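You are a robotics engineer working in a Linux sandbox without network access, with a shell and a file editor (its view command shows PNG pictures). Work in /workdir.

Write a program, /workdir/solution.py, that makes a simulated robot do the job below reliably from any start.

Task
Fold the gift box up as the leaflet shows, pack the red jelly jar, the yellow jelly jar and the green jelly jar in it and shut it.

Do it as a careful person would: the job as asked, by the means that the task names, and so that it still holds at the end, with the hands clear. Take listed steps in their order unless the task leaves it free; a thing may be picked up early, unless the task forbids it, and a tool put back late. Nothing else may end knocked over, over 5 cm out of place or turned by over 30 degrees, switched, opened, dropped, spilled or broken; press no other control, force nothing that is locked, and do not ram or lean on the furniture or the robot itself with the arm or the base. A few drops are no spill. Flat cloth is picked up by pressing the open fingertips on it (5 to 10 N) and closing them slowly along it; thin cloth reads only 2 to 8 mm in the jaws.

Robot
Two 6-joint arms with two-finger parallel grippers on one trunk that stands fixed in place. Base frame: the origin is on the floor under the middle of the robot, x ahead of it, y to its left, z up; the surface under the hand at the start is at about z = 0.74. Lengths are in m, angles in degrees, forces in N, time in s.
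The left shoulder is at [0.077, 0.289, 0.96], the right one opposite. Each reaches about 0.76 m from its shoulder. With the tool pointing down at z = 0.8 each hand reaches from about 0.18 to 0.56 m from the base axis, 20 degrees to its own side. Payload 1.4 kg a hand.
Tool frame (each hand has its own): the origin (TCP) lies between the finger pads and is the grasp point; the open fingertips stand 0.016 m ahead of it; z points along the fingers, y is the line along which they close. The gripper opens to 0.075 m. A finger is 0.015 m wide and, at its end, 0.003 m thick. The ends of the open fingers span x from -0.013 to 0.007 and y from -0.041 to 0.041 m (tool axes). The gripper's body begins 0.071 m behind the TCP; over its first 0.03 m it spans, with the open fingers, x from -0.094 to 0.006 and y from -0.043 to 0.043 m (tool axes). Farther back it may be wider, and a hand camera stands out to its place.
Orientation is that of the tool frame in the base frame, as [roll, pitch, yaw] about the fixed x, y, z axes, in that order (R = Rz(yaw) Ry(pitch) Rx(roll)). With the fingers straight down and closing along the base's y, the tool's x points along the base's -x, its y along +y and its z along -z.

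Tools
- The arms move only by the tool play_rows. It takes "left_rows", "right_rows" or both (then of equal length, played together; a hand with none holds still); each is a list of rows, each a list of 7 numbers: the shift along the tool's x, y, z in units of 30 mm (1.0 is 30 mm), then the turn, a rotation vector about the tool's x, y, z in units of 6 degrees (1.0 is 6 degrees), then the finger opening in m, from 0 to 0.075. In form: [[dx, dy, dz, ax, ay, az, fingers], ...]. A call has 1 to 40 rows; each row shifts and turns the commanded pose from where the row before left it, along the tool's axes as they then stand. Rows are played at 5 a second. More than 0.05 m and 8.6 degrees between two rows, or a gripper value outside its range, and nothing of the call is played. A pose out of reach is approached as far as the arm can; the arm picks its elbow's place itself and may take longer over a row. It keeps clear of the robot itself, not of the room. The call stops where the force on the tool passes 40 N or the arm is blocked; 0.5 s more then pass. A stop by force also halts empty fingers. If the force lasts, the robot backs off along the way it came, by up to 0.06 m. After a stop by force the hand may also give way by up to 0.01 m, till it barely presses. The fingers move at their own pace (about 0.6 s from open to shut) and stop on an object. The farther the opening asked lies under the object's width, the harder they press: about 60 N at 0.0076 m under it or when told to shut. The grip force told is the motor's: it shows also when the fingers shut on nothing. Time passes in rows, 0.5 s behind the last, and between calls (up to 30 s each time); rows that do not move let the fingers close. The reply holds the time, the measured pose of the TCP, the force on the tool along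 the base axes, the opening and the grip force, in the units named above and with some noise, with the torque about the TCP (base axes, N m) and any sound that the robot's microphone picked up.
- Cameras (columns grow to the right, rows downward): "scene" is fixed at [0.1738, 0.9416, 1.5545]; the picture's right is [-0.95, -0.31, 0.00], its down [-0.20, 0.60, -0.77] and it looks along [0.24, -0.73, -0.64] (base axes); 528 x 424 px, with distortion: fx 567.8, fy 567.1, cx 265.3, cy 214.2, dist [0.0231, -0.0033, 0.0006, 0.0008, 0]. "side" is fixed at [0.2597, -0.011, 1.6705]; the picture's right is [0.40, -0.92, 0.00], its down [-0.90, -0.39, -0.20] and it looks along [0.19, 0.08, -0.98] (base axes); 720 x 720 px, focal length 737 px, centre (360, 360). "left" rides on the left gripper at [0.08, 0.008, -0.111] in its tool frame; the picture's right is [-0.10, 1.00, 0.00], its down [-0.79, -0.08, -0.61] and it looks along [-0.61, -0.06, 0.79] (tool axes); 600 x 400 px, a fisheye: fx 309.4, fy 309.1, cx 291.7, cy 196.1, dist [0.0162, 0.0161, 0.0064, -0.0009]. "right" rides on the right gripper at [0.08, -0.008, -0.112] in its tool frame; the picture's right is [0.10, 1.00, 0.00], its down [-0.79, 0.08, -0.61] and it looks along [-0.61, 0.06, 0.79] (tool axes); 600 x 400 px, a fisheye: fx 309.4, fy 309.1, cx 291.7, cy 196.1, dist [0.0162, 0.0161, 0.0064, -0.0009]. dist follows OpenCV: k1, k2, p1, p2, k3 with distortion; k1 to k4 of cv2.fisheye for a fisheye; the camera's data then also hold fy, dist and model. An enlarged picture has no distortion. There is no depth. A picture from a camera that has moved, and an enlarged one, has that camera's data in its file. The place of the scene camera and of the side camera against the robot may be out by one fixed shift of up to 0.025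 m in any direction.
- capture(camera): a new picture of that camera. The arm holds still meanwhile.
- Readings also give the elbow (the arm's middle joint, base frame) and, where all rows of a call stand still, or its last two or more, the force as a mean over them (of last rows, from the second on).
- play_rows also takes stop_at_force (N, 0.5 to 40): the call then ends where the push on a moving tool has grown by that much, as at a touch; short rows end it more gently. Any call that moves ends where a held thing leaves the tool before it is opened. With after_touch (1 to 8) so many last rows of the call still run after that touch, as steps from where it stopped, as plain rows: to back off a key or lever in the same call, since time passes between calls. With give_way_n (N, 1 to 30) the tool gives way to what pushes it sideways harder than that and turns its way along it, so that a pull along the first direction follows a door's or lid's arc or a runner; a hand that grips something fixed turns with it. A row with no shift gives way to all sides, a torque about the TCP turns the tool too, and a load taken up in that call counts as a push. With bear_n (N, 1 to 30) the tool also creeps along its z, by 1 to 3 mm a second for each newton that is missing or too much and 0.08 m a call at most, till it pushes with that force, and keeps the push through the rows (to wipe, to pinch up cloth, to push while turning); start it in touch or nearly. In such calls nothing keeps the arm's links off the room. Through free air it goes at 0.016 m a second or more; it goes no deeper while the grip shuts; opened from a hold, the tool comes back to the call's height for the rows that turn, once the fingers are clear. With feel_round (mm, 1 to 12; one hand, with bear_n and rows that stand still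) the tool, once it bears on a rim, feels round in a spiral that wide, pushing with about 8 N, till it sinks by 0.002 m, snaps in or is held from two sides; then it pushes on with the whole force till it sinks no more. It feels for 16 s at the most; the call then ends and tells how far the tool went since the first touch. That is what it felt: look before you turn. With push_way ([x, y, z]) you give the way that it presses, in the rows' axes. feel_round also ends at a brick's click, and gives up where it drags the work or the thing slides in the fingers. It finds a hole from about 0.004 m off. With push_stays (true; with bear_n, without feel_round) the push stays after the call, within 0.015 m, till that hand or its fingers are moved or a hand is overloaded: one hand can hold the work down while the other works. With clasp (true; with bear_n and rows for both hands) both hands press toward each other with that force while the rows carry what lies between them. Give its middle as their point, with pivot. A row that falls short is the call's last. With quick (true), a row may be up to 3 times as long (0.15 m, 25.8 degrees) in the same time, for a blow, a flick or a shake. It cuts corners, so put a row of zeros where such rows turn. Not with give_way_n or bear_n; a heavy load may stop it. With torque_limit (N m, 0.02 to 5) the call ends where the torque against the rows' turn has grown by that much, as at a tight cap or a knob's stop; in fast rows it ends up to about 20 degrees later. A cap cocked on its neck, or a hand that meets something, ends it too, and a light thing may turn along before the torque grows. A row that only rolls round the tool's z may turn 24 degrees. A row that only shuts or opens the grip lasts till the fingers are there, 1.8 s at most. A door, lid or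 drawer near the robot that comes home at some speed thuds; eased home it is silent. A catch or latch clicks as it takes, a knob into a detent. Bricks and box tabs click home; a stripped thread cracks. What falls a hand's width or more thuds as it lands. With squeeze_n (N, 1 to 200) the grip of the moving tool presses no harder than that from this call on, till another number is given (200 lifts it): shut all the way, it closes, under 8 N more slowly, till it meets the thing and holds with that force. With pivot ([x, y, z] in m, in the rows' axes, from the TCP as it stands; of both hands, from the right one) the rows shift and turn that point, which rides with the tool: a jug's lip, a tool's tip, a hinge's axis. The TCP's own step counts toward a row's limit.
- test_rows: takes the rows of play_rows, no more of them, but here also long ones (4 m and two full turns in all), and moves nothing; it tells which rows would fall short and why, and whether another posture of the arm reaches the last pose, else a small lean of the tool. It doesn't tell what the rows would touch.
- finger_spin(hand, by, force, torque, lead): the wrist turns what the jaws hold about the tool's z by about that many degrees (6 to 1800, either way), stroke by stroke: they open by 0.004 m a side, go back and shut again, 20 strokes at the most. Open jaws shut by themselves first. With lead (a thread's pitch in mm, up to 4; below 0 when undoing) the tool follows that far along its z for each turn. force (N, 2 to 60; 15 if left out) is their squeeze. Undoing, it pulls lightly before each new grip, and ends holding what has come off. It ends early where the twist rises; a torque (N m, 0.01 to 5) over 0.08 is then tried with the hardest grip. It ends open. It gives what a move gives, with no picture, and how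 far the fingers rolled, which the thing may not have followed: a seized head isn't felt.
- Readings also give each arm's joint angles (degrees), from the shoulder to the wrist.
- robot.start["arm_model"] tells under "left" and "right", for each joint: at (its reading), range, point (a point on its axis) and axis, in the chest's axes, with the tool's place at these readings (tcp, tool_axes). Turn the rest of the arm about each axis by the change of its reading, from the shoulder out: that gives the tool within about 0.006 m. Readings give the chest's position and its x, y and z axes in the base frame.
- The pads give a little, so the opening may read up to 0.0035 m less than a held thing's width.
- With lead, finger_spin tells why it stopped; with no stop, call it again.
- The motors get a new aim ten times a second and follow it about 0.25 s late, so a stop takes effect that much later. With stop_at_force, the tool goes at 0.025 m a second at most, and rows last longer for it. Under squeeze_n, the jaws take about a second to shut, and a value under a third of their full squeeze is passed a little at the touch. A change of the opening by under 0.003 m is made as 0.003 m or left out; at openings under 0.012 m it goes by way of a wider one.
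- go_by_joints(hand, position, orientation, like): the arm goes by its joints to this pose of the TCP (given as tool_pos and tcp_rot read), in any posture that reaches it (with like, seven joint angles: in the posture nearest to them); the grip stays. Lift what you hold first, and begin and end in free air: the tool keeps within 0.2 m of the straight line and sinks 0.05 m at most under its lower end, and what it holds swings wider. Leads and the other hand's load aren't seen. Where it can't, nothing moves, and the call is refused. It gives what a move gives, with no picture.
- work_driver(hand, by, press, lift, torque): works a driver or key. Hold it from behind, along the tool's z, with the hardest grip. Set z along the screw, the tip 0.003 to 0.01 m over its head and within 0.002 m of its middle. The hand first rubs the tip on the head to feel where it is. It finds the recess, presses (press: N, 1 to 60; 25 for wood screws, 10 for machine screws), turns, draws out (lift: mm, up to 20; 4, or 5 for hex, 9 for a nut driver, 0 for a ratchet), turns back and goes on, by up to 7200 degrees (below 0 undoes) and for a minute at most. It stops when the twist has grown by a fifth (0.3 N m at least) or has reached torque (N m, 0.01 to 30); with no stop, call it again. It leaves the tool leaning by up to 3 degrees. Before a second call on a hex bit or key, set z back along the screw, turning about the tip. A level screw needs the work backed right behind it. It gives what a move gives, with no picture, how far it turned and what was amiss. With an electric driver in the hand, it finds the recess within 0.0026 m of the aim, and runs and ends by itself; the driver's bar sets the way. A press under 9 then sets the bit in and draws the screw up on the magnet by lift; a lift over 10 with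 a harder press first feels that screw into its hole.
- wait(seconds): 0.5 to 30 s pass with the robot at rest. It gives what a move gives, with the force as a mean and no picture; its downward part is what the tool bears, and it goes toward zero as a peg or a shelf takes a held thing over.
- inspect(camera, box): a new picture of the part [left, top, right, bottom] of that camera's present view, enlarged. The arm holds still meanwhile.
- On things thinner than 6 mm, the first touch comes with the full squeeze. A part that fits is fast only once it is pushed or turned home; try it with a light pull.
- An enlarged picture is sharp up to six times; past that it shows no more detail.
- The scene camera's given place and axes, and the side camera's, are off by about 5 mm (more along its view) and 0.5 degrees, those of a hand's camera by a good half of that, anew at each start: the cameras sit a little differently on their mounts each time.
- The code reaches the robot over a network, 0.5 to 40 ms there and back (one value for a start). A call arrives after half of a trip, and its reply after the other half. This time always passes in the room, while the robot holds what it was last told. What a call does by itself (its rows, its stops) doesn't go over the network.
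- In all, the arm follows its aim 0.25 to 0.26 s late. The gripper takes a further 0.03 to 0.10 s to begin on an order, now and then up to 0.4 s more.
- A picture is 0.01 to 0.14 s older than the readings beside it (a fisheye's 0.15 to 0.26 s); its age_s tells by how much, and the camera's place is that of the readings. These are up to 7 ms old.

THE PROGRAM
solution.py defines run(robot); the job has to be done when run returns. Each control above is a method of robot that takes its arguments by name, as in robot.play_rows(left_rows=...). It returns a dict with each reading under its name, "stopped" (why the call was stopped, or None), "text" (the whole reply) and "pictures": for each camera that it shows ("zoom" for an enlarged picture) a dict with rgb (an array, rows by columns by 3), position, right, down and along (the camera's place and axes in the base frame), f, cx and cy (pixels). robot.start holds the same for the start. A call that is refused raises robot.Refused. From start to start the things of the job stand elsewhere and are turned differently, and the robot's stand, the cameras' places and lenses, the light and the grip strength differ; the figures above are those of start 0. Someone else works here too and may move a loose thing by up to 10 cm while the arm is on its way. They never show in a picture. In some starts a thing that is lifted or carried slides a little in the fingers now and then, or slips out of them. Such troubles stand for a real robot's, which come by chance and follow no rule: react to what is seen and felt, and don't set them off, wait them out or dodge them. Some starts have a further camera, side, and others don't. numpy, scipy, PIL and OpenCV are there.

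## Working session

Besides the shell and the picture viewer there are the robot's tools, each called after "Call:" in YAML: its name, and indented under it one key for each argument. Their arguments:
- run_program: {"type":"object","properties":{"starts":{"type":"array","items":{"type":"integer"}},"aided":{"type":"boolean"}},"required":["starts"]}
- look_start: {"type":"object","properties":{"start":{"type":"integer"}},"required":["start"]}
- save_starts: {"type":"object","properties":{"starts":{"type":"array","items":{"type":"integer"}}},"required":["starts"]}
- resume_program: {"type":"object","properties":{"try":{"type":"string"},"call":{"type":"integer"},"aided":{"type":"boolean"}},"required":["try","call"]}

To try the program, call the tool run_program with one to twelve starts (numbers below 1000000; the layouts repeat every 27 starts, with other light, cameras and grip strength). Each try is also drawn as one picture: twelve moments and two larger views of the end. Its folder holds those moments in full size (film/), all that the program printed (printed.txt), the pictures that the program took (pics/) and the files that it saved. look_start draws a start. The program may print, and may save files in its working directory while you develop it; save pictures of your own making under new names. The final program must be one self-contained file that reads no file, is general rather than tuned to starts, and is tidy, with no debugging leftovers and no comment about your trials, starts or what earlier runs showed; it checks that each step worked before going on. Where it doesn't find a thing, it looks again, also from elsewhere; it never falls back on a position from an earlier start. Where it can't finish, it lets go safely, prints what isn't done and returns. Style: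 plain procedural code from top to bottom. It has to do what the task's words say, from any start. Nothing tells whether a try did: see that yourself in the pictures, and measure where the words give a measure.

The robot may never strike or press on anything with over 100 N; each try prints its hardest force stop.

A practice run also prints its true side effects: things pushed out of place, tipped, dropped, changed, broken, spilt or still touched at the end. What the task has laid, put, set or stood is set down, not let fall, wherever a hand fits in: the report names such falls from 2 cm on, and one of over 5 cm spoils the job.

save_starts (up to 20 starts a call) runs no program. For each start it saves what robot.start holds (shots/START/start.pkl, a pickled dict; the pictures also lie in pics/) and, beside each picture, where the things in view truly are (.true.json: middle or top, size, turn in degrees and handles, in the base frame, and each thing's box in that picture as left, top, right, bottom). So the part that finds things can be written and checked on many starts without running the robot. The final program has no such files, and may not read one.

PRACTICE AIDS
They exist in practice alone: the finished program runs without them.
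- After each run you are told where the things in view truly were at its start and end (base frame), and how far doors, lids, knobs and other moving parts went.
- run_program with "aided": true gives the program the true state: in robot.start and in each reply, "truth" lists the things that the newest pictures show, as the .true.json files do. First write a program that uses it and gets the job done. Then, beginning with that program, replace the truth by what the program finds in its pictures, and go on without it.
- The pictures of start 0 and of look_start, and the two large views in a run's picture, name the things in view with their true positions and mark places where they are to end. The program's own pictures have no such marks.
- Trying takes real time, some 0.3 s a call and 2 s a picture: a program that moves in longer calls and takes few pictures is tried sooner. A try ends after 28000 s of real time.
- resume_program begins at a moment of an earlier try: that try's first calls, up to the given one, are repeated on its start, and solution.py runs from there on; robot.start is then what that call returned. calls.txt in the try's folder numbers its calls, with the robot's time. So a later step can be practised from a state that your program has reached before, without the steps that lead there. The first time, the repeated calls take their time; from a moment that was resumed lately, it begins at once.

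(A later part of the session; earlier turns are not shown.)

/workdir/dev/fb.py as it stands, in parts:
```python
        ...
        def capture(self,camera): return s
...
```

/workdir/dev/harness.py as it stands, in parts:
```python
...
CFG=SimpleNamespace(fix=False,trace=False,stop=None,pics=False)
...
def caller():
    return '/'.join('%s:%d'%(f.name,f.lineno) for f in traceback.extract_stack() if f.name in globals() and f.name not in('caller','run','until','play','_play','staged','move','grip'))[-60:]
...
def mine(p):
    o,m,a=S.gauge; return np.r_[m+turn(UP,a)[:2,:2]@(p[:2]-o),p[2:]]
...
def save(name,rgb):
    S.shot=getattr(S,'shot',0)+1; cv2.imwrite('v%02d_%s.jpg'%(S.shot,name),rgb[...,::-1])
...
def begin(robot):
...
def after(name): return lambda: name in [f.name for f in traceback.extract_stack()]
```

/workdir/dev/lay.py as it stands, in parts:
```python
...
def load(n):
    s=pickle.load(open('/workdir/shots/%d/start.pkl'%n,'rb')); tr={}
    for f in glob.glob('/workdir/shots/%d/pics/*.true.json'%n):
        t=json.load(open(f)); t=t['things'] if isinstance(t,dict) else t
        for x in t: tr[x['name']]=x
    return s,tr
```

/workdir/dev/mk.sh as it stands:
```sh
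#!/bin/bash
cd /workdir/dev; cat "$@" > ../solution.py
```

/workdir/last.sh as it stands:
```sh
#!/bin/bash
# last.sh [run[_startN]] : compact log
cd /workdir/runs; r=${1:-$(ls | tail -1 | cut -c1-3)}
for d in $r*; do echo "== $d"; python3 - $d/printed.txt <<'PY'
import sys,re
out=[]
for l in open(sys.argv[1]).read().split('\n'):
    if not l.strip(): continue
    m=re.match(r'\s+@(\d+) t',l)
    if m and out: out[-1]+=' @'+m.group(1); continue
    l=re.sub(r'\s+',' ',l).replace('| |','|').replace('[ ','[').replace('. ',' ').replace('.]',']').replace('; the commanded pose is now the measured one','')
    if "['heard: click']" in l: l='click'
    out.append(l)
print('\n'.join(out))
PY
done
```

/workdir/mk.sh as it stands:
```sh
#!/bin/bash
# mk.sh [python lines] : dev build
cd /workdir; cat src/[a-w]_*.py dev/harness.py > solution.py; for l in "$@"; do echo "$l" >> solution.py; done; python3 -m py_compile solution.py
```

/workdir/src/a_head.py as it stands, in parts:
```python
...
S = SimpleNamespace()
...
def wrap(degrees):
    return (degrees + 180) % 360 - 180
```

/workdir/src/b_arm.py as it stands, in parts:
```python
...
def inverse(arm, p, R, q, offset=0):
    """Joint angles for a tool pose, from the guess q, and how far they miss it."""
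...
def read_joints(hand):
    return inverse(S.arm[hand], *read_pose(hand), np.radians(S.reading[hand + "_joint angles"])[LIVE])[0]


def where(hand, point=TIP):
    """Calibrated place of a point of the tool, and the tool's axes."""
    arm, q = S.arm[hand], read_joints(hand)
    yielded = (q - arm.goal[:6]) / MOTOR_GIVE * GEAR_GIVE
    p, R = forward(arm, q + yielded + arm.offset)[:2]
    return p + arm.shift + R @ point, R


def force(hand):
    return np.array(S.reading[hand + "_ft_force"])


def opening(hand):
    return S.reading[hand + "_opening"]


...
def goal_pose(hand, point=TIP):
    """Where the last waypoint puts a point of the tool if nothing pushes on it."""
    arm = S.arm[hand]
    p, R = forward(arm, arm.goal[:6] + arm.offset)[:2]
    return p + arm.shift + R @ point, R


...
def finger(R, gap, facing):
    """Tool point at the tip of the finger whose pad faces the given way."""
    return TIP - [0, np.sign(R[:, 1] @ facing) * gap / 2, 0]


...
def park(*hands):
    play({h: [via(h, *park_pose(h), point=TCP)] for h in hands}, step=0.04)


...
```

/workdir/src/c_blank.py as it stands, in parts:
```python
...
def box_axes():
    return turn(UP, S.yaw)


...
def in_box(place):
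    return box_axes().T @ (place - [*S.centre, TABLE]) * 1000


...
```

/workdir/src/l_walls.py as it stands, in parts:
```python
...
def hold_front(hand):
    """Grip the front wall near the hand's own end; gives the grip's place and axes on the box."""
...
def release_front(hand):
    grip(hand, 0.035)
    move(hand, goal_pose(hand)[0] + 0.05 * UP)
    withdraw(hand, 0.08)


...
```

View /tmp/s.jpg

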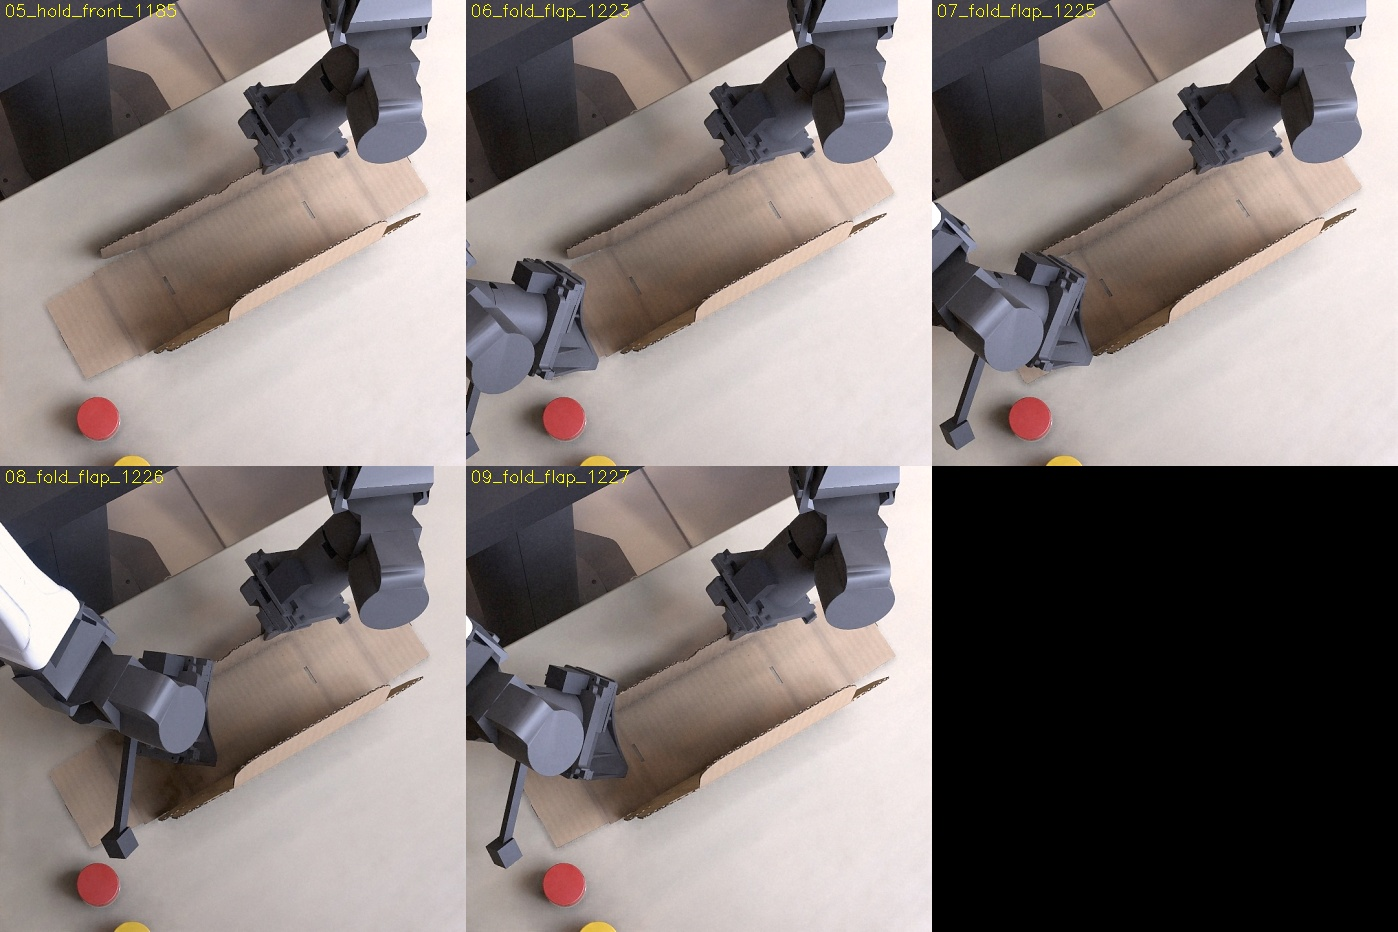

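```bash
cd /workdir && for r in 077_start0 075_start0 075_start13 075_start12 076_start12; do ./last.sh $r | grep -E "==|True|place_box|fold_ears|straighten|roll_side|lean_lid" | cut -c1-150; done; ls runs | tr '\n' ' ' | cut -c600-1500; tail -45 runs/078_start12/calls.txt | cut -c1-200 | head -8
```

```text
== 077_start0
left True [0 0.2 0.3 -4 1.7 -0.8] [-5 -17 2] [0 2 -5] 14 0.77 [0.97 0.97 0.97 0.97]
right True [0.1 0.2 0.2 4.9 0.4 -1.5] [35 -15 -6] [-5 4 2] 14 1.10 [0.97 0.97 0.97 0.98]
#26 place_box bk=82 | c [423 44] -90.4 | err [1.5 -0.8] -0.0 sh 1.00  @352
#27 fold_ears bk=71 frE+=88 bkE+=85 | c [426 44] -90.5 | err [1.2 -0.8] -0.1 sh 0.98  @375
#28 fold_ears bk=68 frE-=88 bkE-=84 | c [428 42] -90.4 | err [1 0.6] -0.2 sh 0.98  @398
#29 straighten_back bk=87 | c [429 42] -90.1 | err [1.3 0 ] -0.1 sh 1.00  @414
#30 roll_side fr=90 bkE-=89 outer-=90 top-=92 inner-=87 | c [432 42] -90.1 | err [0.9 -0.1] 0.0 bkE--5 inner-+4 sh 1.00  @441
#31 place_box | c [424 37] -89.7 | err [1.1 -0.7] -0.1 bkE--5 top-+3 inner-+4 sh 1.00  @455
#32 roll_side bk=89 outer+=90 top+=94 | c [427 40] -89.6 | inner+=91 | err [1 -0.8] -0.2 top-+3 inner-+4 sh 1.00  @482 @483
#33 lean_lid_back lid=-22 inner+=85 | c [430 39] -89.8 | err [0.7 -1 ] -0.1 inner++6 top-+3 inner-+4 sh 0.99  @499
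#34 place_box | c [399 37] -89.2 | err [1 -0.5] -0.2 inner++6 top-+3 inner-+4 sh 0.99  @513
== 075_start0
left True [0.1 0.2 0.2 -3.9 1.7 -0.7] [-5 -17 2] [-0 2 -5] 14 0.65 [0.97 0.97 0.97 0.97]
right True [0.2 0.3 0.2 4.9 0.2 -1.4] [35 -16 -6] [-5 3 2] 14 1.07 [0.96 0.97 0.98 0.98]
#33 place_box bk=83 | c [423 43] -90.3 | err [1.3 -0.4] -0.0 tuck-3 sh 1.00  @305
#34 fold_ears bk=71 frE+=89 bkE+=83 | c [427 44] -90.6 | err [1.6 -0.3] 0.1 tuck-3 sh 0.98  @328
#35 fold_ears frE-=88 bkE-=84 | c [430 43] -90.3 | err [1.2 0.7] -0.0 tuck-3 sh 0.98  @351
#36 straighten_back bk=88 | c [431 44] -89.8 | err [1.2 -0.3] 0.0 tuck-3 sh 1.00  @367
#37 place_box bk=85 | c [422 40] -89.4 | err [1.6 -0.3] -0.1 tuck-3 sh 1.00  @381
#38 roll_side fr=90 bk=88 bkE-=89 outer-=90 top-=92 inner-=87 | c [428 37] -89.8 | err [0.7 -0.1] 0.1 lid+3 bkE--5 top-+3 inner-+3 sh 1.00  @408
#39 roll_side outer+=90 top+=94 inner+=86 | c [432 38] -89.5 | err [0.9 -0 ] -0.0 lid+3 inner++5 top-+3 sh 1.00  @435 @436
#40 lean_lid_back lid=-22 tuck=10 | c [435 37] -89.5 | err [0.2 -0.8] -0.2 lid+4 inner++5 top-+3 inner-+3 sh 1.00  @452
== 075_start13
left True [0.1 -0.1 -0.1 2.9 1.2 -2.6] [14 -5 -3] [-3 2 -0] 14 0.91 [0.97 0.97 0.97 0.98]
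left True [-2.8 0 -0.2 2.9 1.2 -2.6] [0 -36 -2] [-3 2 0] 14 0.82 [0.97 0.97 0.97 0.98]
== 075_start12
left True [-1 0.1 0 -1 -1.5 1.7] [-4 11 -2] [-5 1 1] 14 0.68 [0.91 0.92 0.93 0.95]
right True [0.2 0 0 0.1 0.3 -2.6] [6 9 -2] [2 3 -0] 14 0.80 [0.91 0.92 0.92 0.92]
#25 place_box bk=83 | c [425 38] -90.5 | err [-1.2 -0.5] -0.0 sh 0.99  @295
#26 fold_ears bk=73 frE+=88 bkE+=81 | c [427 39] -90.5 | err [-0.3 -0.8] -0.2 sh 1.00  @318
#27 fold_ears bk=69 frE-=82 bkE-=87 | c [427 37] -90.5 | err [-0.1 0.7] -0.1 sh 1.00  @341
#28 straighten_back bk=86 | c [428 37] -90.2 | err [-0.5 -0.3] -0.0 sh 0.99  @357
#29 roll_side fr=90 bk=88 frE-=89 bkE-=89 outer-=90 top-=88 inner-=91 | c [430 36] -90.3 | err [-0.9 -0.4] -0.3 tuck+4 frE--8 outer-+3 top-+8 sh 1.00 
#30 roll_side outer+=90 top+=88 inner+=92 | c [434 37] -90.2 | err [-0.3 -0.3] -0.1 tuck+4 top++7 frE--8 outer-+3 top-+8 sh 1.00  @411 @412
#31 lean_lid_back lid=-19 tuck=10 | c [442 37] -90.4 | err [0.5 -0.2] -0.2 top++7 frE--8 outer-+3 top-+8 sh 1.00  @428
== 076_start12
t19 053_start19 054_start19 055_start19 056_start19 057_start19 058_start19 059_start19 060_start19 061_start19 062_start19 063_start19 064_start19 065_start19 066_start19 067_start19 068_start19 069_start19 070_start0 070_start12 070_start13 070_start3 071_start0 072_start12 073_start12 074_start12 075_start0 075_start12 075_start13 075_start3 076_start12 077_start0 077_start12 077_start13 077_start3 078_start12 
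364 638.9 s play_rows
365 640.3 s wait
366 644.1 s play_rows
367 644.1 s inspect
368 645.5 s play_rows
369 645.5 s inspect
370 647.7 s play_rows
371 647.7 s inspect
```

```bash
cd /workdir && cat > dev/x3.py <<'EOF'
_play2=play
def play(paths,**k):
    _play2(paths,**k)
    c=caller()
    if 'look' in c or 'watch' in c: return
    S.robot.capture(camera='scene'); V=S.true
    print('%-16s fr%.1f c%s %.1f'%(c[-16:],V.angle['front'],np.round(mine(V.centre)*1000,1),wrap(V.yaw+S.gauge[2])),' '.join('%s box%s goal%s F%s o%.1f'%(h[0],np.round(in_box(where(h)[0]),1),np.round(in_box(goal_pose(h)[0])-in_box(where(h)[0]),1),np.round(force(h)),opening(h)*1000) for h in paths))
def run(robot):
    begin(robot)
    for h in ('left','right'):
        hold_front(h); save(h,S.robot.capture(camera=h)['pictures'][h]['rgb']); release_front(h); park(h)
        S.centre=mine(S.true.centre)
EOF
./mk.sh "$(cat dev/x3.py)"
```

```text
(no output)
```

Call:
resume_program:
  try: "077_start12"
  call: 365
  aided: true

```text
start 12: the program ran to its end; ended at 676 s after 38 calls; force stops 0; side effects: none; picture: runs/079_start12/film.png
truly, at the start (base frame, m): gift box middle [0.41, -0.075, 0.741], turned -60.0 degrees; red jelly jar middle [0.407, -0.231, 0.763], turned -141.0 degrees; gift box inside top [0.414, -0.073, 0.742], turned -60.0 degrees; yellow jelly jar middle [0.61, -0.201, 0.761], turned 48.0 degrees; green jelly jar middle [0.526, -0.318, 0.761], turned -142.0 degrees; gift box left front ear middle [0.287, -0.018, 0.741], turned to -0.0 degrees (shut 90.0, open 0.0); gift box left outer wall middle [0.35, 0.029, 0.741], turned to -0.0 degrees (shut 90.0, open 0.0); gift box left wall top middle [0.335, 0.056, 0.741], turned to -0.0 degrees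 (shut 90.0, open 0.0); gift box left inner wall middle [0.32, 0.083, 0.741], turned to -0.0 degrees (shut 90.0, open 0.0); gift box front wall middle [0.341, -0.115, 0.741], turned to -0.0 degrees (shut 90.0, open 0.0); gift box left back ear middle [0.423, 0.06, 0.741], turned to -0.0 degrees (shut 90.0, open 0.0); gift box back wall middle [0.48, -0.035, 0.741], turned to 0.0 degrees (shut 90.0, open 0.0); gift box right front ear middle [0.398, -0.21, 0.741], turned to -0.0 degrees (shut 90.0, open 0.0); gift box left lid wing middle [0.497, 0.095, 0.741], turned to 0.0 degrees (shut 90.0, open 0.0); gift box right outer wall middle [0.47, -0.179, 0.741], turned to 0.0 degrees (shut 90.0, open 0.0); gift box lid middle [0.548, 0.004, 0.741], turned to 0.0 degrees (shut 90.0, open 0.0)
truly, at the end (base frame, m): gift box middle [0.419, 0.034, 0.741], turned -90.0 degrees; red jelly jar middle [0.51, -0.187, 0.761], turned -154.0 degrees; gift box inside top [0.423, 0.034, 0.742], turned -90.0 degrees; yellow jelly jar middle [0.576, -0.185, 0.761], turned 51.0 degrees; green jelly jar middle [0.526, -0.318, 0.761], turned -142.0 degrees; gift box left inner wall middle [0.419, 0.215, 0.742], turned to -0.0 degrees (shut 90.0, open 0.0); gift box left front ear middle [0.363, 0.144, 0.768], turned to -10.1 degrees (shut 90.0, open 0.0); gift box left wall top middle [0.419, 0.185, 0.742], turned to 0.0 degrees (shut 90.0, open 0.0); cross bar middle [0.408, 0.639, 0.748], turned 0.0 degrees; gift box left lid wing middle [0.491, 0.138, 0.848], turned to 0.3 degrees (shut 90.0, open 0.0); gift box left outer wall middle [0.419, 0.154, 0.741], turned to 0.7 degrees (shut 90.0, open 0.0); gift box right inner wall middle [0.419, -0.148, 0.742], turned to -0.0 degrees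 (shut 90.0, open 0.0); gift box left back ear middle [0.477, 0.144, 0.767], turned to -4.0 degrees (shut 90.0, open 0.0); gift box right front ear middle [0.363, -0.077, 0.768], turned to -10.1 degrees (shut 90.0, open 0.0); gift box right wall top middle [0.419, -0.118, 0.741], turned to -0.0 degrees (shut 90.0, open 0.0); gift box right lid wing middle [0.492, -0.07, 0.848], turned to 0.3 degrees (shut 90.0, open 0.0)
truly, parts that move: gift box left front ear turns from 90 (shut) to 0 (open) degrees: -0 at the start, -10.1 to -0 on the way, -10.1 at the end; gift box left outer wall turns from 90 (shut) to 0 (open) degrees: -0 at the start, -0 to 0.7 on the way, 0.7 at the end; gift box left wall top turns from 90 (shut) to 0 (open) degrees: -0 at the start, -0 to -0 on the way, 0 at the end; gift box left inner wall turns from 90 (shut) to 0 (open) degrees: -0 at the start, -0 to -0 on the way, -0 at the end; gift box front wall turns from 90 (shut) to 0 (open) degrees: -0 at the start, -0 to 89.1 on the way, 88.2 at the end; gift box left back ear turns from 90 (shut) to 0 (open) degrees: -0 at the start, -4 to -0 on the way, -4 at the end; gift box back wall turns from 90 (shut) to 0 (open) degrees: 0 at the start, 0 to 78.5 on the way, 78.5 at the end; gift box right front ear turns from 90 (shut) to 0 (open) degrees: -0 at the start, -10.1 to -0 on the way, -10.1 at the end
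resumed 077_start12_365 640.3_261.7_402.1_982.5_262.7_-400.9_995.1 640.3_261.8_402.1_982.5_262.8_-401.0_994.9
hold_front:1182  fr88.2 c[418.7  33.3] -89.8 l box[-60.4 -49.8 234.9] goal[ 2.4 -1.2  5.1] F[-2.  0. -0.] o40.6
t:1183/hover:302 fr88.2 c[418.7  33.2] -89.8 l box[-58.  -53.7 110.3] goal[-0.   2.7  8.5] F[-0.  0.  0.] o40.6
t:1183/hover:303 fr88.2 c[418.7  33.2] -89.8 l box[-56.5 -55.1  65.4] goal[-1.5  4.1  8.4] F[-1. -0. -1.] o40.6
hold_front:1184  fr88.2 c[418.7  33.2] -89.8 l box[-54.9 -47.6  36.5] goal[-3.1 -3.4  2.3] F[-0.  1.  1.] o40.6
hold_front:1185  fr88.9 c[423.8  33. ] -90.1 l box[-54.8 -47.6  36.4] goal[-3.2 -3.4  2.4] F[0. 0. 2.] o1.7
lease_front:1192 fr88.2 c[423.8  33. ] -90.0 l box[-54.8 -47.8  36.3] goal[-3.2 -3.2  2.5] F[-1. -1.  0.] o34.5
lease_front:1193 fr88.2 c[423.8  33. ] -90.0 l box[-56.7 -47.3  90.1] goal[-1.3 -3.7 -1.3] F[ 0. -1. -1.] o34.5
194/withdraw:274 fr88.2 c[423.8  33. ] -90.0 l box[-112.9  -46.3  151.9] goal[ 5.7 -4.7 -0.1] F[ 0. -1. -1.] o34.5
park:336         fr88.2 c[423.5  33. ] -90.0 l box[-373.2 -159.6  231.3] goal[ 5.7 11.8  3.7] F[-0. -0.  1.] o0.0
hold_front:1182  fr88.2 c[423.9  32.9] -89.9 r box[ 52.1 -50.9 241.7] goal[ 5.9 -0.1 -1.7] F[-1. -1. -1.] o40.0
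t:1183/hover:302 fr88.2 c[423.9  33. ] -89.9 r box[ 55.1 -52.1 116.6] goal[2.9 1.1 2.2] F[ 0. -1.  1.] o40.0
t:1183/hover:303 fr88.2 c[423.9  33. ] -89.9 r box[ 55.9 -54.5  72.8] goal[2.1 3.5 1. ] F[-1. -1.  1.] o40.0
hold_front:1184  fr88.2 c[423.9  33. ] -89.9 r box[ 56.1 -52.8  37.7] goal[1.9 1.8 1. ] F[-1. -0.  1.] o40.0
hold_front:1185  fr89.1 c[421.5  33.6] -89.5 r box[ 56.  -52.6  37.9] goal[2.  1.6 0.9] F[ 0. -1.  2.] o1.7
lease_front:1192 fr88.2 c[421.5  33.6] -89.6 r box[ 56.1 -52.7  37.7] goal[1.9 1.7 1. ] F[-0.  0. -0.] o34.5
lease_front:1193 fr88.2 c[421.5  33.6] -89.6 r box[ 55.8 -50.6  90. ] goal[ 2.2 -0.5 -1.2] F[-0. -0. -1.] o34.5
194/withdraw:274 fr88.2 c[421.5  33.6] -89.6 r box[109.3 -48.7 154.1] goal[-2.1 -2.3 -2.3] F[-0.  1. -0.] o34.5
park:336         fr88.2 c[421.5  33.4] -89.6 r box[ 438.1 -152.2  242.9] goal[-5.3 -2.1 -7.9] F[ 0. -0. -0.] o0.0
```

```bash
cd /workdir && cat > dev/x2.py <<'EOF'
_play2=play
def play(paths,**k):
    _play2(paths,**k)
    c=caller()
    if 'look' in c or 'watch' in c: return
    S.robot.capture(camera='scene'); V=S.true
    print('%-10s fr%.0f tk%.0f lid%.0f c%s'%(c[-10:],V.angle['front'],V.angle['tuck'],V.angle['lid'],np.round(mine(V.centre)*1000,1)),' '.join('y%.1f z%.1f / y%.1f z%.1f F%s T%s o%.1f g%.0f q%s'%(*in_box(where(h,finger(where(h)[1],opening(h),box_axes()[:,1]))[0])[1:],*in_box(where(h,finger(where(h)[1],opening(h),-box_axes()[:,1]))[0])[1:],np.round(force(h)),S.reading[h+'_wrist_torque'],opening(h)*1000,S.reading[h+'_gripper_force'],np.round(np.degrees(read_joints(h)))) for h in paths))
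CFG.stop=after('crimp')
EOF
./mk.sh "$(cat dev/x2.py)"; python3 -c "
import pickle,numpy as np
d=pickle.load(open('state/077_start13_161.pkl','rb')); print(np.degrees(d['arm']['left'].range).round())"
```

```text
[[-146.  171.]
 [ -86.  116.]
 [   4.  173.]
 [ -86.   86.]
 [   4.  176.]
 [-116.  116.]]
```

Call:
resume_program:
  try: "077_start13"
  call: 161
  aided: true

```text
start 13: the program ran to its end; ended at 276 s after 21 calls; force stops 0; side effects: none; picture: runs/080_start13/film.png
truly, at the start (base frame, m): gift box middle [0.431, 0.096, 0.741], turned -43.0 degrees; red jelly jar middle [0.361, -0.238, 0.761], turned -151.0 degrees; gift box inside top [0.434, 0.099, 0.742], turned -43.0 degrees; yellow jelly jar middle [0.326, -0.147, 0.761], turned -49.0 degrees; green jelly jar middle [0.455, -0.248, 0.761], turned 158.0 degrees; gift box left front ear middle [0.297, 0.114, 0.741], turned to -0.0 degrees (shut 90.0, open 0.0); gift box front wall middle [0.377, 0.038, 0.741], turned to -0.0 degrees (shut 90.0, open 0.0); gift box left outer wall middle [0.343, 0.178, 0.741], turned to 0.0 degrees (shut 90.0, open 0.0); gift box left wall top middle [0.32, 0.199, 0.741], turned to -0.0 degrees (shut 90.0, open 0.0); gift box left inner wall middle [0.298, 0.22, 0.741], turned to -0.0 degrees (shut 90.0, open 0.0); gift box left back ear middle [0.404, 0.229, 0.741], turned to -0.0 degrees (shut 90.0, open 0.0); gift box right front ear middle [0.458, -0.037, 0.741], turned to -0.0 degrees (shut 90.0, open 0.0); gift box back wall middle [0.486, 0.154, 0.741], turned to 0.0 degrees (shut 90.0, open 0.0); gift box right outer wall middle [0.519, 0.014, 0.741], turned to 0.0 degrees (shut 90.0, open 0.0); gift box left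 lid wing middle [0.464, 0.284, 0.741], turned to -0.0 degrees (shut 90.0, open 0.0); gift box right wall top middle [0.542, -0.007, 0.741], turned to -0.0 degrees (shut 90.0, open 0.0)
truly, at the end (base frame, m): gift box middle [0.432, 0.044, 0.741], turned -4.0 degrees; red jelly jar middle [0.593, -0.186, 0.761], turned -150.0 degrees; gift box inside top [0.432, 0.048, 0.742], turned -4.0 degrees; yellow jelly jar middle [0.602, -0.121, 0.761], turned -77.0 degrees; green jelly jar middle [0.529, -0.184, 0.761], turned 165.0 degrees; gift box left lid wing middle [0.338, 0.21, 0.741], turned to 0.6 degrees (shut 90.0, open 0.0); gift box tuck flap middle [0.447, 0.278, 0.742], turned to 2.8 degrees (shut 90.0, open 0.0); gift box lid middle [0.442, 0.202, 0.741], turned to 0.0 degrees (shut 90.0, open 0.0); cross bar middle [0.408, 0.639, 0.748], turned 0.0 degrees; gift box left back ear middle [0.327, 0.129, 0.741], turned to 0.4 degrees (shut 90.0, open 0.0); gift box back wall middle [0.437, 0.124, 0.741], turned to -0.1 degrees (shut 90.0, open 0.0); gift box right lid wing middle [0.546, 0.197, 0.741], turned to 0.3 degrees (shut 90.0, open 0.0); gift box left inner wall middle [0.251, 0.055, 0.741], turned to 0.0 degrees (shut 90.0, open 0.0); gift box left wall top middle [0.281, 0.053, 0.741], turned to 0.0 degrees (shut 90.0, open 0.0); gift box left outer wall middle [0.312, 0.051, 0.741], turned to 0.0 degrees (shut 90.0, open 0.0)
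truly, parts that move: gift box left front ear turns from 90 (shut) to 0 (open) degrees: -0 at the start, -0 to 0.1 on the way, 0.1 at the end; gift box front wall turns from 90 (shut) to 0 (open) degrees: -0 at the start, -0 to 0.1 on the way, 0.1 at the end; gift box left outer wall turns from 90 (shut) to 0 (open) degrees: 0 at the start, 0 to 0.1 on the way, 0 at the end; gift box left wall top turns from 90 (shut) to 0 (open) degrees: -0 at the start, -0 to -0 on the way, 0 at the end; gift box left inner wall turns from 90 (shut) to 0 (open) degrees: -0 at the start, -0 to -0 on the way, 0 at the end; gift box left back ear turns from 90 (shut) to 0 (open) degrees: -0 at the start, -0 to 0.4 on the way, 0.4 at the end; gift box right front ear turns from 90 (shut) to 0 (open) degrees: -0 at the start, -0 to 0.2 on the way, 0.2 at the end; gift box back wall turns from 90 (shut) to 0 (open) degrees: 0 at the start, -0.1 to 0 on the way, -0.1 at the end
resumed 077_start13_161 247.5_284.1_402.1_992.8_278.7_-406.7_994.0 247.5_284.1_402.2_993.0_278.8_-407.2_994.2
/hover:302 fr0 tk0 lid-0 c[417.2  40.9] y199.7 z63.9 / y274.6 z61.5 F[-2.  1.  0.] T[0.0, 0.01, 0.03] o74.9 g0 q[ 2. 37. 93. 47. 87.  1.]
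/hover:303 fr0 tk0 lid-0 c[417.2  40.9] y199.8 z6.6 / y274.6 z4.4 F[0. 1. 0.] T[0.02, 0.01, 0.02] o74.9 g0 q[ 2. 43. 97. 37. 87.  1.]
8/land:313 fr0 tk0 lid-0 c[417.2  40.9] y200.7 z1.8 / y275.5 z-0.5 F[-1. -1.  5.] T[0.16, -0.04, 0.01] o74.9 g0 q[ 2. 44. 98. 36. 87.  1.]
crimp:1080 fr0 tk0 lid-0 c[417.2  40.9] y201.4 z1.1 / y275.9 z-0.1 F[ 1. -0. 17.] T[-0.15, 0.05, 0.01] o74.5 g0 q[ 3. 44. 98. 36. 88.  2.]
crimp:1081 fr0 tk0 lid0 c[417.2  46.2] y206.6 z0.9 / y268.9 z-0.3 F[-0.  0. 18.] T[-0.28, 0.06, -0.01] o62.3 g9 q[ 3. 44. 97. 36. 88.  2.]
crimp:1084 fr0 tk3 lid0 c[417.7  45.9] y207.3 z3.8 / y248.9 z28.8 F[-1. -0. 11.] T[-0.19, 0.04, -0.02] o48.6 g0 q[ 17.  49.  90.  46. 118.  19.]
crimp:1087 fr0 tk3 lid-0 c[417.7  45.9] y206.1 z3.6 / y267.7 z44.4 F[ 3. -1. 18.] T[-0.47, -0.02, 0.03] o73.8 g0 q[ 17.  49.  89.  48. 121.  19.]
crimp:1088 fr0 tk3 lid0 c[417.7  45.9] y205.2 z72.5 / y268.0 z113.3 F[-0.  0. -1.] T[0.03, 0.0, -0.01] o74.9 g0 q[ 17.  41.  86.  59. 121.  18.]
#16 crimp tuck=3 | c [418.  46.] -3.6 |  | err [ 0.8 -1.3] -0.1  sh 0.96 
      @182 t276
```

Call:
resume_program:
  try: "077_start12"
  call: 187
  aided: true

```text
start 12: the program ran to its end; ended at 403 s after 107 calls; force stops 1, the hardest at 41 N; side effects: none; picture: runs/081_start12/film.png
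truly, at the start (base frame, m): gift box middle [0.41, -0.075, 0.741], turned -60.0 degrees; red jelly jar middle [0.407, -0.231, 0.763], turned -141.0 degrees; gift box inside top [0.414, -0.073, 0.742], turned -60.0 degrees; yellow jelly jar middle [0.61, -0.201, 0.761], turned 48.0 degrees; green jelly jar middle [0.526, -0.318, 0.761], turned -142.0 degrees; gift box left front ear middle [0.287, -0.018, 0.741], turned to -0.0 degrees (shut 90.0, open 0.0); gift box left outer wall middle [0.35, 0.029, 0.741], turned to -0.0 degrees (shut 90.0, open 0.0); gift box left wall top middle [0.335, 0.056, 0.741], turned to -0.0 degrees (shut 90.0, open 0.0); gift box left inner wall middle [0.32, 0.083, 0.741], turned to -0.0 degrees (shut 90.0, open 0.0); gift box front wall middle [0.341, -0.115, 0.741], turned to -0.0 degrees (shut 90.0, open 0.0); gift box left back ear middle [0.423, 0.06, 0.741], turned to -0.0 degrees (shut 90.0, open 0.0); gift box back wall middle [0.48, -0.035, 0.741], turned to 0.0 degrees (shut 90.0, open 0.0); gift box right front ear middle [0.398, -0.21, 0.741], turned to -0.0 degrees (shut 90.0, open 0.0); gift box left lid wing middle [0.497, 0.095, 0.741], turned to 0.0 degrees (shut 90.0, open 0.0); gift box right outer wall middle [0.47, -0.179, 0.741], turned to 0.0 degrees (shut 90.0, open 0.0); gift box lid middle [0.548, 0.004, 0.741], turned to 0.0 degrees (shut 90.0, open 0.0)
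truly, at the end (base frame, m): gift box middle [0.409, 0.044, 0.741], turned -4.0 degrees; red jelly jar middle [0.51, -0.187, 0.761], turned -154.0 degrees; gift box inside top [0.41, 0.048, 0.742], turned -4.0 degrees; yellow jelly jar middle [0.576, -0.185, 0.761], turned 51.0 degrees; green jelly jar middle [0.526, -0.318, 0.761], turned -142.0 degrees; gift box tuck flap middle [0.427, 0.275, 0.752], turned to 25.6 degrees (shut 90.0, open 0.0); gift box left lid wing middle [0.317, 0.211, 0.741], turned to 0.6 degrees (shut 90.0, open 0.0); gift box lid middle [0.421, 0.202, 0.741], turned to 0.0 degrees (shut 90.0, open 0.0); gift box left back ear middle [0.305, 0.13, 0.741], turned to 0.3 degrees (shut 90.0, open 0.0); cross bar middle [0.408, 0.639, 0.748], turned 0.0 degrees; gift box back wall middle [0.415, 0.124, 0.741], turned to -0.0 degrees (shut 90.0, open 0.0); gift box right lid wing middle [0.525, 0.196, 0.741], turned to 0.5 degrees (shut 90.0, open 0.0); gift box left inner wall middle [0.228, 0.057, 0.741], turned to -0.0 degrees (shut 90.0, open 0.0); gift box left wall top middle [0.258, 0.055, 0.741], turned to -0.0 degrees (shut 90.0, open 0.0); gift box left outer wall middle [0.29, 0.053, 0.741], turned to 0.0 degrees (shut 90.0, open 0.0)
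truly, parts that move: gift box left front ear turns from 90 (shut) to 0 (open) degrees: -0 at the start, -0 to 0.2 on the way, 0.2 at the end; gift box left outer wall turns from 90 (shut) to 0 (open) degrees: -0 at the start, -0 to 0.1 on the way, 0 at the end; gift box left wall top turns from 90 (shut) to 0 (open) degrees: -0 at the start, -0 to -0 on the way, -0 at the end; gift box left inner wall turns from 90 (shut) to 0 (open) degrees: -0 at the start, -0 to -0 on the way, -0 at the end; gift box front wall turns from 90 (shut) to 0 (open) degrees: -0 at the start, -0 to 0.2 on the way, 0.1 at the end; gift box left back ear turns from 90 (shut) to 0 (open) degrees: -0 at the start, -0 to 0.3 on the way, 0.3 at the end; gift box back wall turns from 90 (shut) to 0 (open) degrees: 0 at the start, -0.2 to 0 on the way, -0 at the end; gift box right front ear turns from 90 (shut) to 0 (open) degrees: -0 at the start, -0 to 0.2 on the way, 0.2 at the end
[ 0. -2. 17.] T[-0.45, 0.05, 0.02] o49.9 g14 q[ 16.  47.  95.  45. 122.  11.]
   ! 258 raise_walls:1666/crimp:1087 ["left hand out of reach, approached as far as the arm can: row 1 (row 1: the arm can't take that pose from this posture; short by 0.0 m and 4.0 degrees)"]
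Trying again, as a move was cut short (out of reach).
et_go:1603 fr0 tk12 lid-0 c[412.7  59.4] y221.0 z-0.1 / y282.1 z42.5 F[-2.  2. 10.] T[-0.23, -0.04, 0.01] o74.5 g0 q[ 17.  48.  93.  49. 125.  11.]
thdraw:274 fr0 tk12 lid-0 c[412.8  49.9] y182.3 z31.8 / y246.0 z71.6 F[ 0.  0. -2.] T[-0.01, -0.02, -0.01] o75.1 g0 q[ 20.  45.  88.  57. 122.  16.]
et_go:1605 fr0 tk12 lid-0 c[412.7  49.9] y193.3 z211.1 / y257.9 z249.3 F[-0. -1. -1.] T[-0.02, -0.02, 0.01] o75.1 g0 q[ 20.  26.  76.  81. 123.  11.]
3/park:336 fr0 tk12 lid-0 c[412.7  49.9] y337.3 z208.5 / y337.3 z208.5 F[0. 1. 1.] T[0.0, 0.0, 0.03] o0.0 g38 q[-21.  -0. 107.  74.  90. -23.] y-456.4 z238.5 / y-456.4 z238.5 F[-1.  1.  0.] T[0.04, 0.02, 0.0] o0.0 g40 q[-22.  -1. 102.  79.  90. -19.]
#20 take_stock tuck=12 | c [413.  50.] -3.9 |  | err [-1.3 -0. ] -0.3 tuck-12 sh 0.91 
      @271 t374
/hover:302 fr0 tk12 lid-0 c[412.8  49.9] y189.0 z46.6 / y263.6 z41.3 F[ 0.  0. -0.] T[0.0, 0.01, 0.01] o74.8 g0 q[ 3. 37. 96. 46. 88. -3.]
/hover:303 fr0 tk12 lid-0 c[412.8  49.9] y188.9 z-1.5 / y263.3 z-5.6 F[ 0. -1. 17.] T[0.59, 0.03, -0.02] o74.5 g0 q[ 3. 43. 99. 39. 89. -3.]
8/land:313 fr0 tk12 lid-0 c[412.8  49.9] y191.3 z-1.0 / y265.4 z-4.8 F[ 1. -5. 24.] T[0.87, 0.03, -0.08] o74.2 g0 q[ 3. 44. 99. 39. 89. -3.]
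8/land:313 fr0 tk12 lid-0 c[412.8  49.9] y191.2 z-1.0 / y265.3 z-5.0 F[ 2. -5. 26.] T[0.94, -0.02, -0.12] o74.2 g0 q[ 3. 44. 98. 39. 89. -3.]
crimp:1080 fr0 tk12 lid-0 c[412.8  49.9] y190.6 z-5.6 / y264.8 z-6.8 F[ 1. -1. 33.] T[0.05, 0.1, 0.08] o74.2 g0 q[ 4. 45. 98. 39. 91. -2.]
crimp:1081 fr0 tk12 lid0 c[412.4  51.9] y192.3 z-5.9 / y263.1 z-7.0 F[ 2. -0. 32.] T[-0.26, 0.11, -0.03] o70.8 g8 q[ 4. 44. 99. 39. 91. -2.]
crimp:1084 fr0 tk47 lid-0 c[412.1  45.9] y207.4 z1.9 / y247.9 z29.5 F[ 2. -2. 19.] T[-0.34, 0.03, 0.02] o49.0 g3 q[ 19.  50.  90.  49. 124.  14.]
crimp:1087 fr0 tk26 lid-0 c[412.1  45.9] y206.3 z1.5 / y265.0 z45.9 F[ 2. -0. 24.] T[-0.54, -0.05, 0.11] o73.7 g0 q[ 19.  50.  90.  51. 127.  14.]
crimp:1088 fr0 tk26 lid0 c[411.8  43.9] y194.6 z60.6 / y258.5 z100.1 F[-0. -0. -1.] T[0.05, 0.01, -0.03] o75.1 g0 q[ 19.  41.  89.  59. 122.  13.]
#21 crimp tuck=26 | c [412.  44.] -3.8 |  | err [-1.1  0.3] -0.1  sh 0.97 
      @294 t403
```

```bash
cd /workdir && ./last.sh 081 | cut -c1-190 | head -34
```

```text
== 081_start12
resumed 077_start12_187 278.9_270.2_402.1_992.7_264.1_-397.7_993.5 278.9_270.4_402.1_992.7_264.2_-397.7_993.8
/hover:302 fr0 tk0 lid-0 c[418.2 41.9] y202.7 z62.5 / y277.5 z60.5 F[-2 0 0] T[0.02, 0.01, 0.0] o74.8 g0 q[3 36 94 50 90 -3]
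/hover:303 fr0 tk0 lid-0 c[418.2 41.9] y200.2 z5.6 / y275.0 z3.1 F[-1 0 0] T[-0.01, 0.02, 0.0] o74.8 g0 q[3 43 98 40 90 -3]
8/land:313 fr0 tk0 lid-0 c[418.2 41.9] y201.1 z-0.0 / y275.9 z-2.1 F[-1 0 1] T[0.04, 0.06, 0.0] o74.8 g0 q[3 44 97 40 90 -3]
8/land:313 fr0 tk0 lid-0 c[418.2 41.9] y200.2 z0.2 / y275.0 z-1.8 F[0 1 5] T[0.16, 0.04, -0.01] o74.8 g0 q[4 44 97 40 90 -3]
crimp:1080 fr0 tk0 lid-0 c[418.2 41.9] y200.6 z-0.5 / y275.1 z-1.5 F[0 1 19] T[-0.44, 0.1, 0.05] o74.5 g0 q[4 44 97 40 91 -3]
crimp:1081 fr0 tk0 lid0 c[418 47.2] y207.1 z-0.6 / y268.0 z-1.8 F[-0 0 20] T[-0.43, 0.03, -0.02] o60.9 g9 q[4 44 97 40 91 -3]
crimp:1084 fr0 tk2 lid-0 c[418.2 46.9] y209.6 z2.3 / y249.5 z26.5 F[-1 -0 11] T[-0.21, 0.01, -0.01] o46.7 g0 q[19 50 90 50 121 15]
 ! 202 raise_walls:1666/crimp:1087 ["left hand out of reach, approached as far as the arm can: row 1 (row 1: the arm can't take that pose from this posture; short by 0.0 m and 4.0 degrees)"]
Trying again, as a move was cut short (out of reach).
et_go:1603 fr0 tk2 lid-0 c[417.8 47.9] y205.3 z-1.5 / y265.0 z42.5 F[0 2 14] T[-0.3, -0.03, 0.0] o74.2 g0 q[19 52 86 55 126 14]
thdraw:274 fr0 tk2 lid0 c[418.1 41.9] y162.9 z25.7 / y227.1 z64.7 F[-0 1 -1] T[0.03, -0.02, -0.03] o75.1 g0 q[23 50 81 61 121 19]
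et_go:1605 fr0 tk2 lid0 c[418.2 41.9] y174.2 z204.9 / y239.8 z241.4 F[2 -1 0] T[-0.02, -0.02, -0.01] o75.1 g0 q[22 28 73 79 122 13]
3/park:336 fr0 tk2 lid0 c[418.2 41.9] y337.8 z201.4 / y337.8 z201.4 F[0 0 0] T[0.01, 0.02, 0.06] o0.0 g38 q[-20 2 107 73 88 -23] y-452.5 z234.0 / y-452.5 z234.0 F[1 1 1] T[0.0, 0.03, -0.03] 
#18 take_stock | c [418 42] -3.8 | err [-1.2 -0.2] -0.2 sh 0.95  @215
/hover:302 fr0 tk2 lid0 c[418.1 41.9] y180.9 z42.4 / y255.7 z36.2 F[-1 0 -0] T[0.03, 0.0, -0.03] o75.1 g0 q[5 40 92 47 87 -1]
/hover:303 fr0 tk-0 lid-0 c[418.1 41.9] y180.6 z-1.4 / y255.3 z-6.0 F[1 -2 27] T[0.93, -0.06, -0.05] o74.8 g0 q[5 45 95 41 88 -0]
8/land:313 fr0 tk-0 lid-0 c[418.1 41.9] y184.3 z-1.5 / y258.3 z-7.0 F[2 -6 30] T[0.97, -0.04, -0.06] o74.2 g0 q[4 45 97 39 88 -1]
8/land:313 fr0 tk-0 lid-0 c[418.1 41.9] y184.2 z-3.1 / y258.2 z-8.6 F[1 -6 32] T[1.09, -0.04, -0.08] o74.2 g0 q[4 45 97 39 88 -1]
8/land:313 fr0 tk-0 lid-0 c[418.1 41.9] y184.2 z-2.9 / y258.2 z-8.4 F[3 -6 35] T[1.15, -0.03, -0.08] o74.2 g0 q[4 45 97 39 88 -1]
crimp:1080 fr0 tk-0 lid0 c[418.1 41.9] y183.3 z-7.4 / y257.7 z-7.4 F[-0 -1 40] T[0.4, 0.03, 0.13] o74.5 g0 q[7 46 95 40 92 1]
crimp:1081 fr0 tk-0 lid0 c[418.1 41.9] y184.2 z-7.5 / y257.6 z-7.4 F[0 -0 40] T[0.29, -0.02, 0.0] o73.4 g11 q[7 46 95 40 92 1]
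 ! 230 raise_walls:1666/crimp:1084 ['stopped in row 3 (left hand): the force on the tool passed its limit at 41 N (the readings are from after the stop)']
Trying again, as a move was cut short (stopped in row 3 (left hand): the force on the tool passed its limit at 41 N (the readings are from after the stop)).
et_go:1603 fr0 tk0 lid0 c[415.5 46.8] y191.4 z-0.1 / y265.3 z1.1 F[1 -2 3] T[-0.16, 0.04, 0.05] o73.9 g0 q[6 45 95 41 92 1]
thdraw:274 fr0 tk2 lid0 c[415.2 47.6] y197.5 z47.0 / y271.1 z50.4 F[-0 -1 -1] T[-0.04, 0.02, 0.02] o73.7 g0 q[6 40 92 50 94 0]
et_go:1605 fr0 tk2 lid0 c[415.3 47.6] y196.1 z240.2 / y269.7 z243.4 F[-0 0 -1] T[-0.02, -0.03, -0.02] o73.7 g0 q[6 26 68 83 94 0]
3/park:336 fr0 tk2 lid0 c[415.3 47.6] y358.8 z233.8 / y358.8 z233.8 F[1 -0 1] T[0.0, 0.05, 0.0] o0.0 g40 q[-21 -1 103 79 94 -25] y-451.2 z236.8 / y-451.2 z236.8 F[-0 -0 -0] T[-0.01, -0.02, -
#19 take_stock | c [415 48] -3.2 | err [-1 -0.6] -0.2 sh 0.97  @243
/hover:302 fr0 tk2 lid0 c[415.3 47.6] y216.9 z59.7 / y291.6 z61.1 F[-2 -0 -0] T[0.02, 0.02, 0.01] o74.8 g0 q[2 35 97 49 92 -5]
/hover:303 fr0 tk2 lid0 c[415.3 47.6] y216.6 z4.2 / y291.4 z5.0 F[-0 -0 0] T[-0.02, -0.01, -0.01] o74.8 g0 q[2 42 100 40 92 -5]
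8/land:313 fr0 tk2 lid-0 c[415.3 47.6] y208.2 z-0.4 / y282.7 z-1.0 F[2 1 4] T[-0.21, 0.02, 0.0] o74.5 g0 q[2 43 100 39 91 -4]
8/land:313 fr0 tk2 lid-0 c[415.3 47.6] y208.3 z-0.5 / y282.8 z-1.4 F[1 1 8] T[-0.32, 0.08, 0.03] o74.5 g0 q[2 43 100 39 91 -4]
```

```bash
cd /workdir && cat > dev/x3.py <<'EOF'
_nr=next_row
def next_row(arm,w):
    r=_nr(arm,w); S.log=getattr(S,'log',[])+[(np.round(r,2),np.round(np.degrees(inverse(arm,*arm.sent,arm.goal[:6])[0]),1))]; return r
_play2=play
def play(paths,**k):
    S.log=[]
    try: _play2(paths,**k)
    except Trouble:
        print(S.reading['text']); [print(*l) for l in S.log]
        for rows in ([[0,0,0,0,0,0,0.075]],[l[0].tolist() for l in S.log]):
            print(S.robot.test_rows(left_rows=rows)['text'])
        raise SystemExit
    if 'crimp' in caller(): print(caller(),*S.log[-1],S.reading['left_joint angles'])
CFG.stop=after('crimp')
EOF
./mk.sh "$(cat dev/x3.py)"
```

```text
(no output)
```

Call:
resume_program:
  try: "077_start12"
  call: 187
  aided: true

```text
start 12: the program crashed; ended at 297 s after 10 calls; force stops 0; side effects: gift lid is still touched; picture: runs/082_start12/film.png
truly, at the start (base frame, m): gift box middle [0.41, -0.075, 0.741], turned -60.0 degrees; red jelly jar middle [0.407, -0.231, 0.763], turned -141.0 degrees; gift box inside top [0.414, -0.073, 0.742], turned -60.0 degrees; yellow jelly jar middle [0.61, -0.201, 0.761], turned 48.0 degrees; green jelly jar middle [0.526, -0.318, 0.761], turned -142.0 degrees; gift box left front ear middle [0.287, -0.018, 0.741], turned to -0.0 degrees (shut 90.0, open 0.0); gift box left outer wall middle [0.35, 0.029, 0.741], turned to -0.0 degrees (shut 90.0, open 0.0); gift box left wall top middle [0.335,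 0.056, 0.741], turned to -0.0 degrees (shut 90.0, open 0.0); gift box left inner wall middle [0.32, 0.083, 0.741], turned to -0.0 degrees (shut 90.0, open 0.0); gift box front wall middle [0.341, -0.115, 0.741], turned to -0.0 degrees (shut 90.0, open 0.0); gift box left back ear middle [0.423, 0.06, 0.741], turned to -0.0 degrees (shut 90.0, open 0.0); gift box back wall middle [0.48, -0.035, 0.741], turned to 0.0 degrees (shut 90.0, open 0.0); gift box right front ear middle [0.398, -0.21, 0.741], turned to -0.0 degrees (shut 90.0, open 0.0); gift box left lid wing middle [0.497, 0.095, 0.741], turned to 0.0 degrees (shut 90.0, open 0.0); gift box right outer wall middle [0.47, -0.179, 0.741], turned to 0.0 degrees (shut 90.0, open 0.0); gift box lid middle [0.548, 0.004, 0.741], turned to 0.0 degrees (shut 90.0, open 0.0)
truly, at the end (base frame, m): gift box middle [0.415, 0.049, 0.741], turned -4.0 degrees; red jelly jar middle [0.51, -0.187, 0.761], turned -154.0 degrees; gift box inside top [0.416, 0.053, 0.742], turned -4.0 degrees; yellow jelly jar middle [0.576, -0.185, 0.761], turned 51.0 degrees; green jelly jar middle [0.526, -0.318, 0.761], turned -142.0 degrees; gift box tuck flap middle [0.432, 0.283, 0.744], turned to 6.0 degrees (shut 90.0, open 0.0); gift box lid middle [0.427, 0.207, 0.741], turned to -0.0 degrees (shut 90.0, open 0.0); gift box left lid wing middle [0.323, 0.216, 0.741], turned to 0.2 degrees (shut 90.0, open 0.0); gift box right lid wing middle [0.531, 0.201, 0.741], turned to 0.3 degrees (shut 90.0, open 0.0); gift box back wall middle [0.421, 0.129, 0.741], turned to -0.0 degrees (shut 90.0, open 0.0); gift box left back ear middle [0.311, 0.135, 0.741], turned to 0.3 degrees (shut 90.0, open 0.0); gift box right back ear middle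 [0.531, 0.119, 0.741], turned to 0.3 degrees (shut 90.0, open 0.0); gift box left outer wall middle [0.296, 0.058, 0.741], turned to 0.0 degrees (shut 90.0, open 0.0); gift box left wall top middle [0.264, 0.06, 0.741], turned to 0.0 degrees (shut 90.0, open 0.0); gift box right outer wall middle [0.535, 0.04, 0.741], turned to -0.0 degrees (shut 90.0, open 0.0); gift box left inner wall middle [0.234, 0.062, 0.741], turned to -0.0 degrees (shut 90.0, open 0.0)
truly, parts that move: gift box left front ear turns from 90 (shut) to 0 (open) degrees: -0 at the start, -0 to 0.2 on the way, 0.2 at the end; gift box left outer wall turns from 90 (shut) to 0 (open) degrees: -0 at the start, -0 to -0 on the way, 0 at the end; gift box left wall top turns from 90 (shut) to 0 (open) degrees: -0 at the start, -0 to -0 on the way, 0 at the end; gift box left inner wall turns from 90 (shut) to 0 (open) degrees: -0 at the start, -0 to -0 on the way, -0 at the end; gift box front wall turns from 90 (shut) to 0 (open) degrees: -0 at the start, -0 to -0 on the way, -0 at the end; gift box left back ear turns from 90 (shut) to 0 (open) degrees: -0 at the start, -0 to 0.3 on the way, 0.3 at the end; gift box back wall turns from 90 (shut) to 0 (open) degrees: 0 at the start, -0.1 to 0 on the way, -0 at the end; gift box right front ear turns from 90 (shut) to 0 (open) degrees: -0 at the start, -0 to -0 on the way, -0 at the end
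 119.3  15.7]
[ 0.    0.    0.    0.   -0.    0.    0.08] [ 18.2  50.2  90.1  46.5 119.3  15.7]
[ 0.    0.    0.    0.   -0.    0.    0.08] [ 18.2  50.2  90.1  46.5 119.3  15.7]
every row is in reach
Traceback (most recent call last):
  File "solution.py", line 1875, in play
    try: _play2(paths,**k)
         ~~~~~~^^^^^^^^^^^
  File "solution.py", line 1807, in play
    _play(paths,**k)
    ~~~~~^^^^^^^^^^^
  File "solution.py", line 232, in play
    raise Trouble("a move was cut short (%s)" % (S.reading["stopped"] or "out of reach"))
<run_path>.Trouble: a move was cut short (out of reach)

During handling of the above exception, another exception occurred:

Traceback (most recent call last):
  File "solution.py", line 1856, in run
    globals()[STAGES[S.stage]]()
    ~~~~~~~~~~~~~~~~~~~~~~~~~~^^
  File "solution.py", line 1666, in raise_walls
    until(lambda: angle["tuck"] > 9 or angle["back"] > 20, lambda: crimp("left", "tuck", -20, 208.7, 260.2),
    ~~~~~^^^^^^^^^^^^^^^^^^^^^^^^^^^^^^^^^^^^^^^^^^^^^^^^^^^^^^^^^^^^^^^^^^^^^^^^^^^^^^^^^^^^^^^^^^^^^^^^^^^
  File "solution.py", line 1636, in until
    step()
    ~~~~^^
  File "solution.py", line 1666, in <lambda>
    until(lambda: angle["tuck"] > 9 or angle["back"] > 20, lambda: crimp("left", "tuck", -20, 208.7, 260.2),
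                                                                   ~~~~~^^^^^^^^^^^^^^^^^^^^^^^^^^^^^^^^^^^
  File "solution.py", line 1087, in crimp
    grip(hand, WIDE, hold=2)
    ~~~~^^^^^^^^^^^^^^^^^^^^
  File "solution.py", line 279, in grip
    play({hand: [np.r_[S.arm[hand].goal[:6], gap]]}, hold=hold, **options)
    ~~~~^^^^^^^^^^^^^^^^^^^^^^^^^^^^^^^^^^^^^^^^^^^^^^^^^^^^^^^^^^^^^^^^^^
  File "solution.py", line 1879, in play
    print(S.robot.test_rows(left_rows=rows)['text'])
          ~~~~~~~~~~~~~~~~~^^^^^^^^^^^^^^^^
  File "solution.py", line 1726, in g
    s.n+=1; out=f(**kw); s.last=out
                ~^^^^^^
Refused: 0.08 is not a number from 0 to 0.075
```

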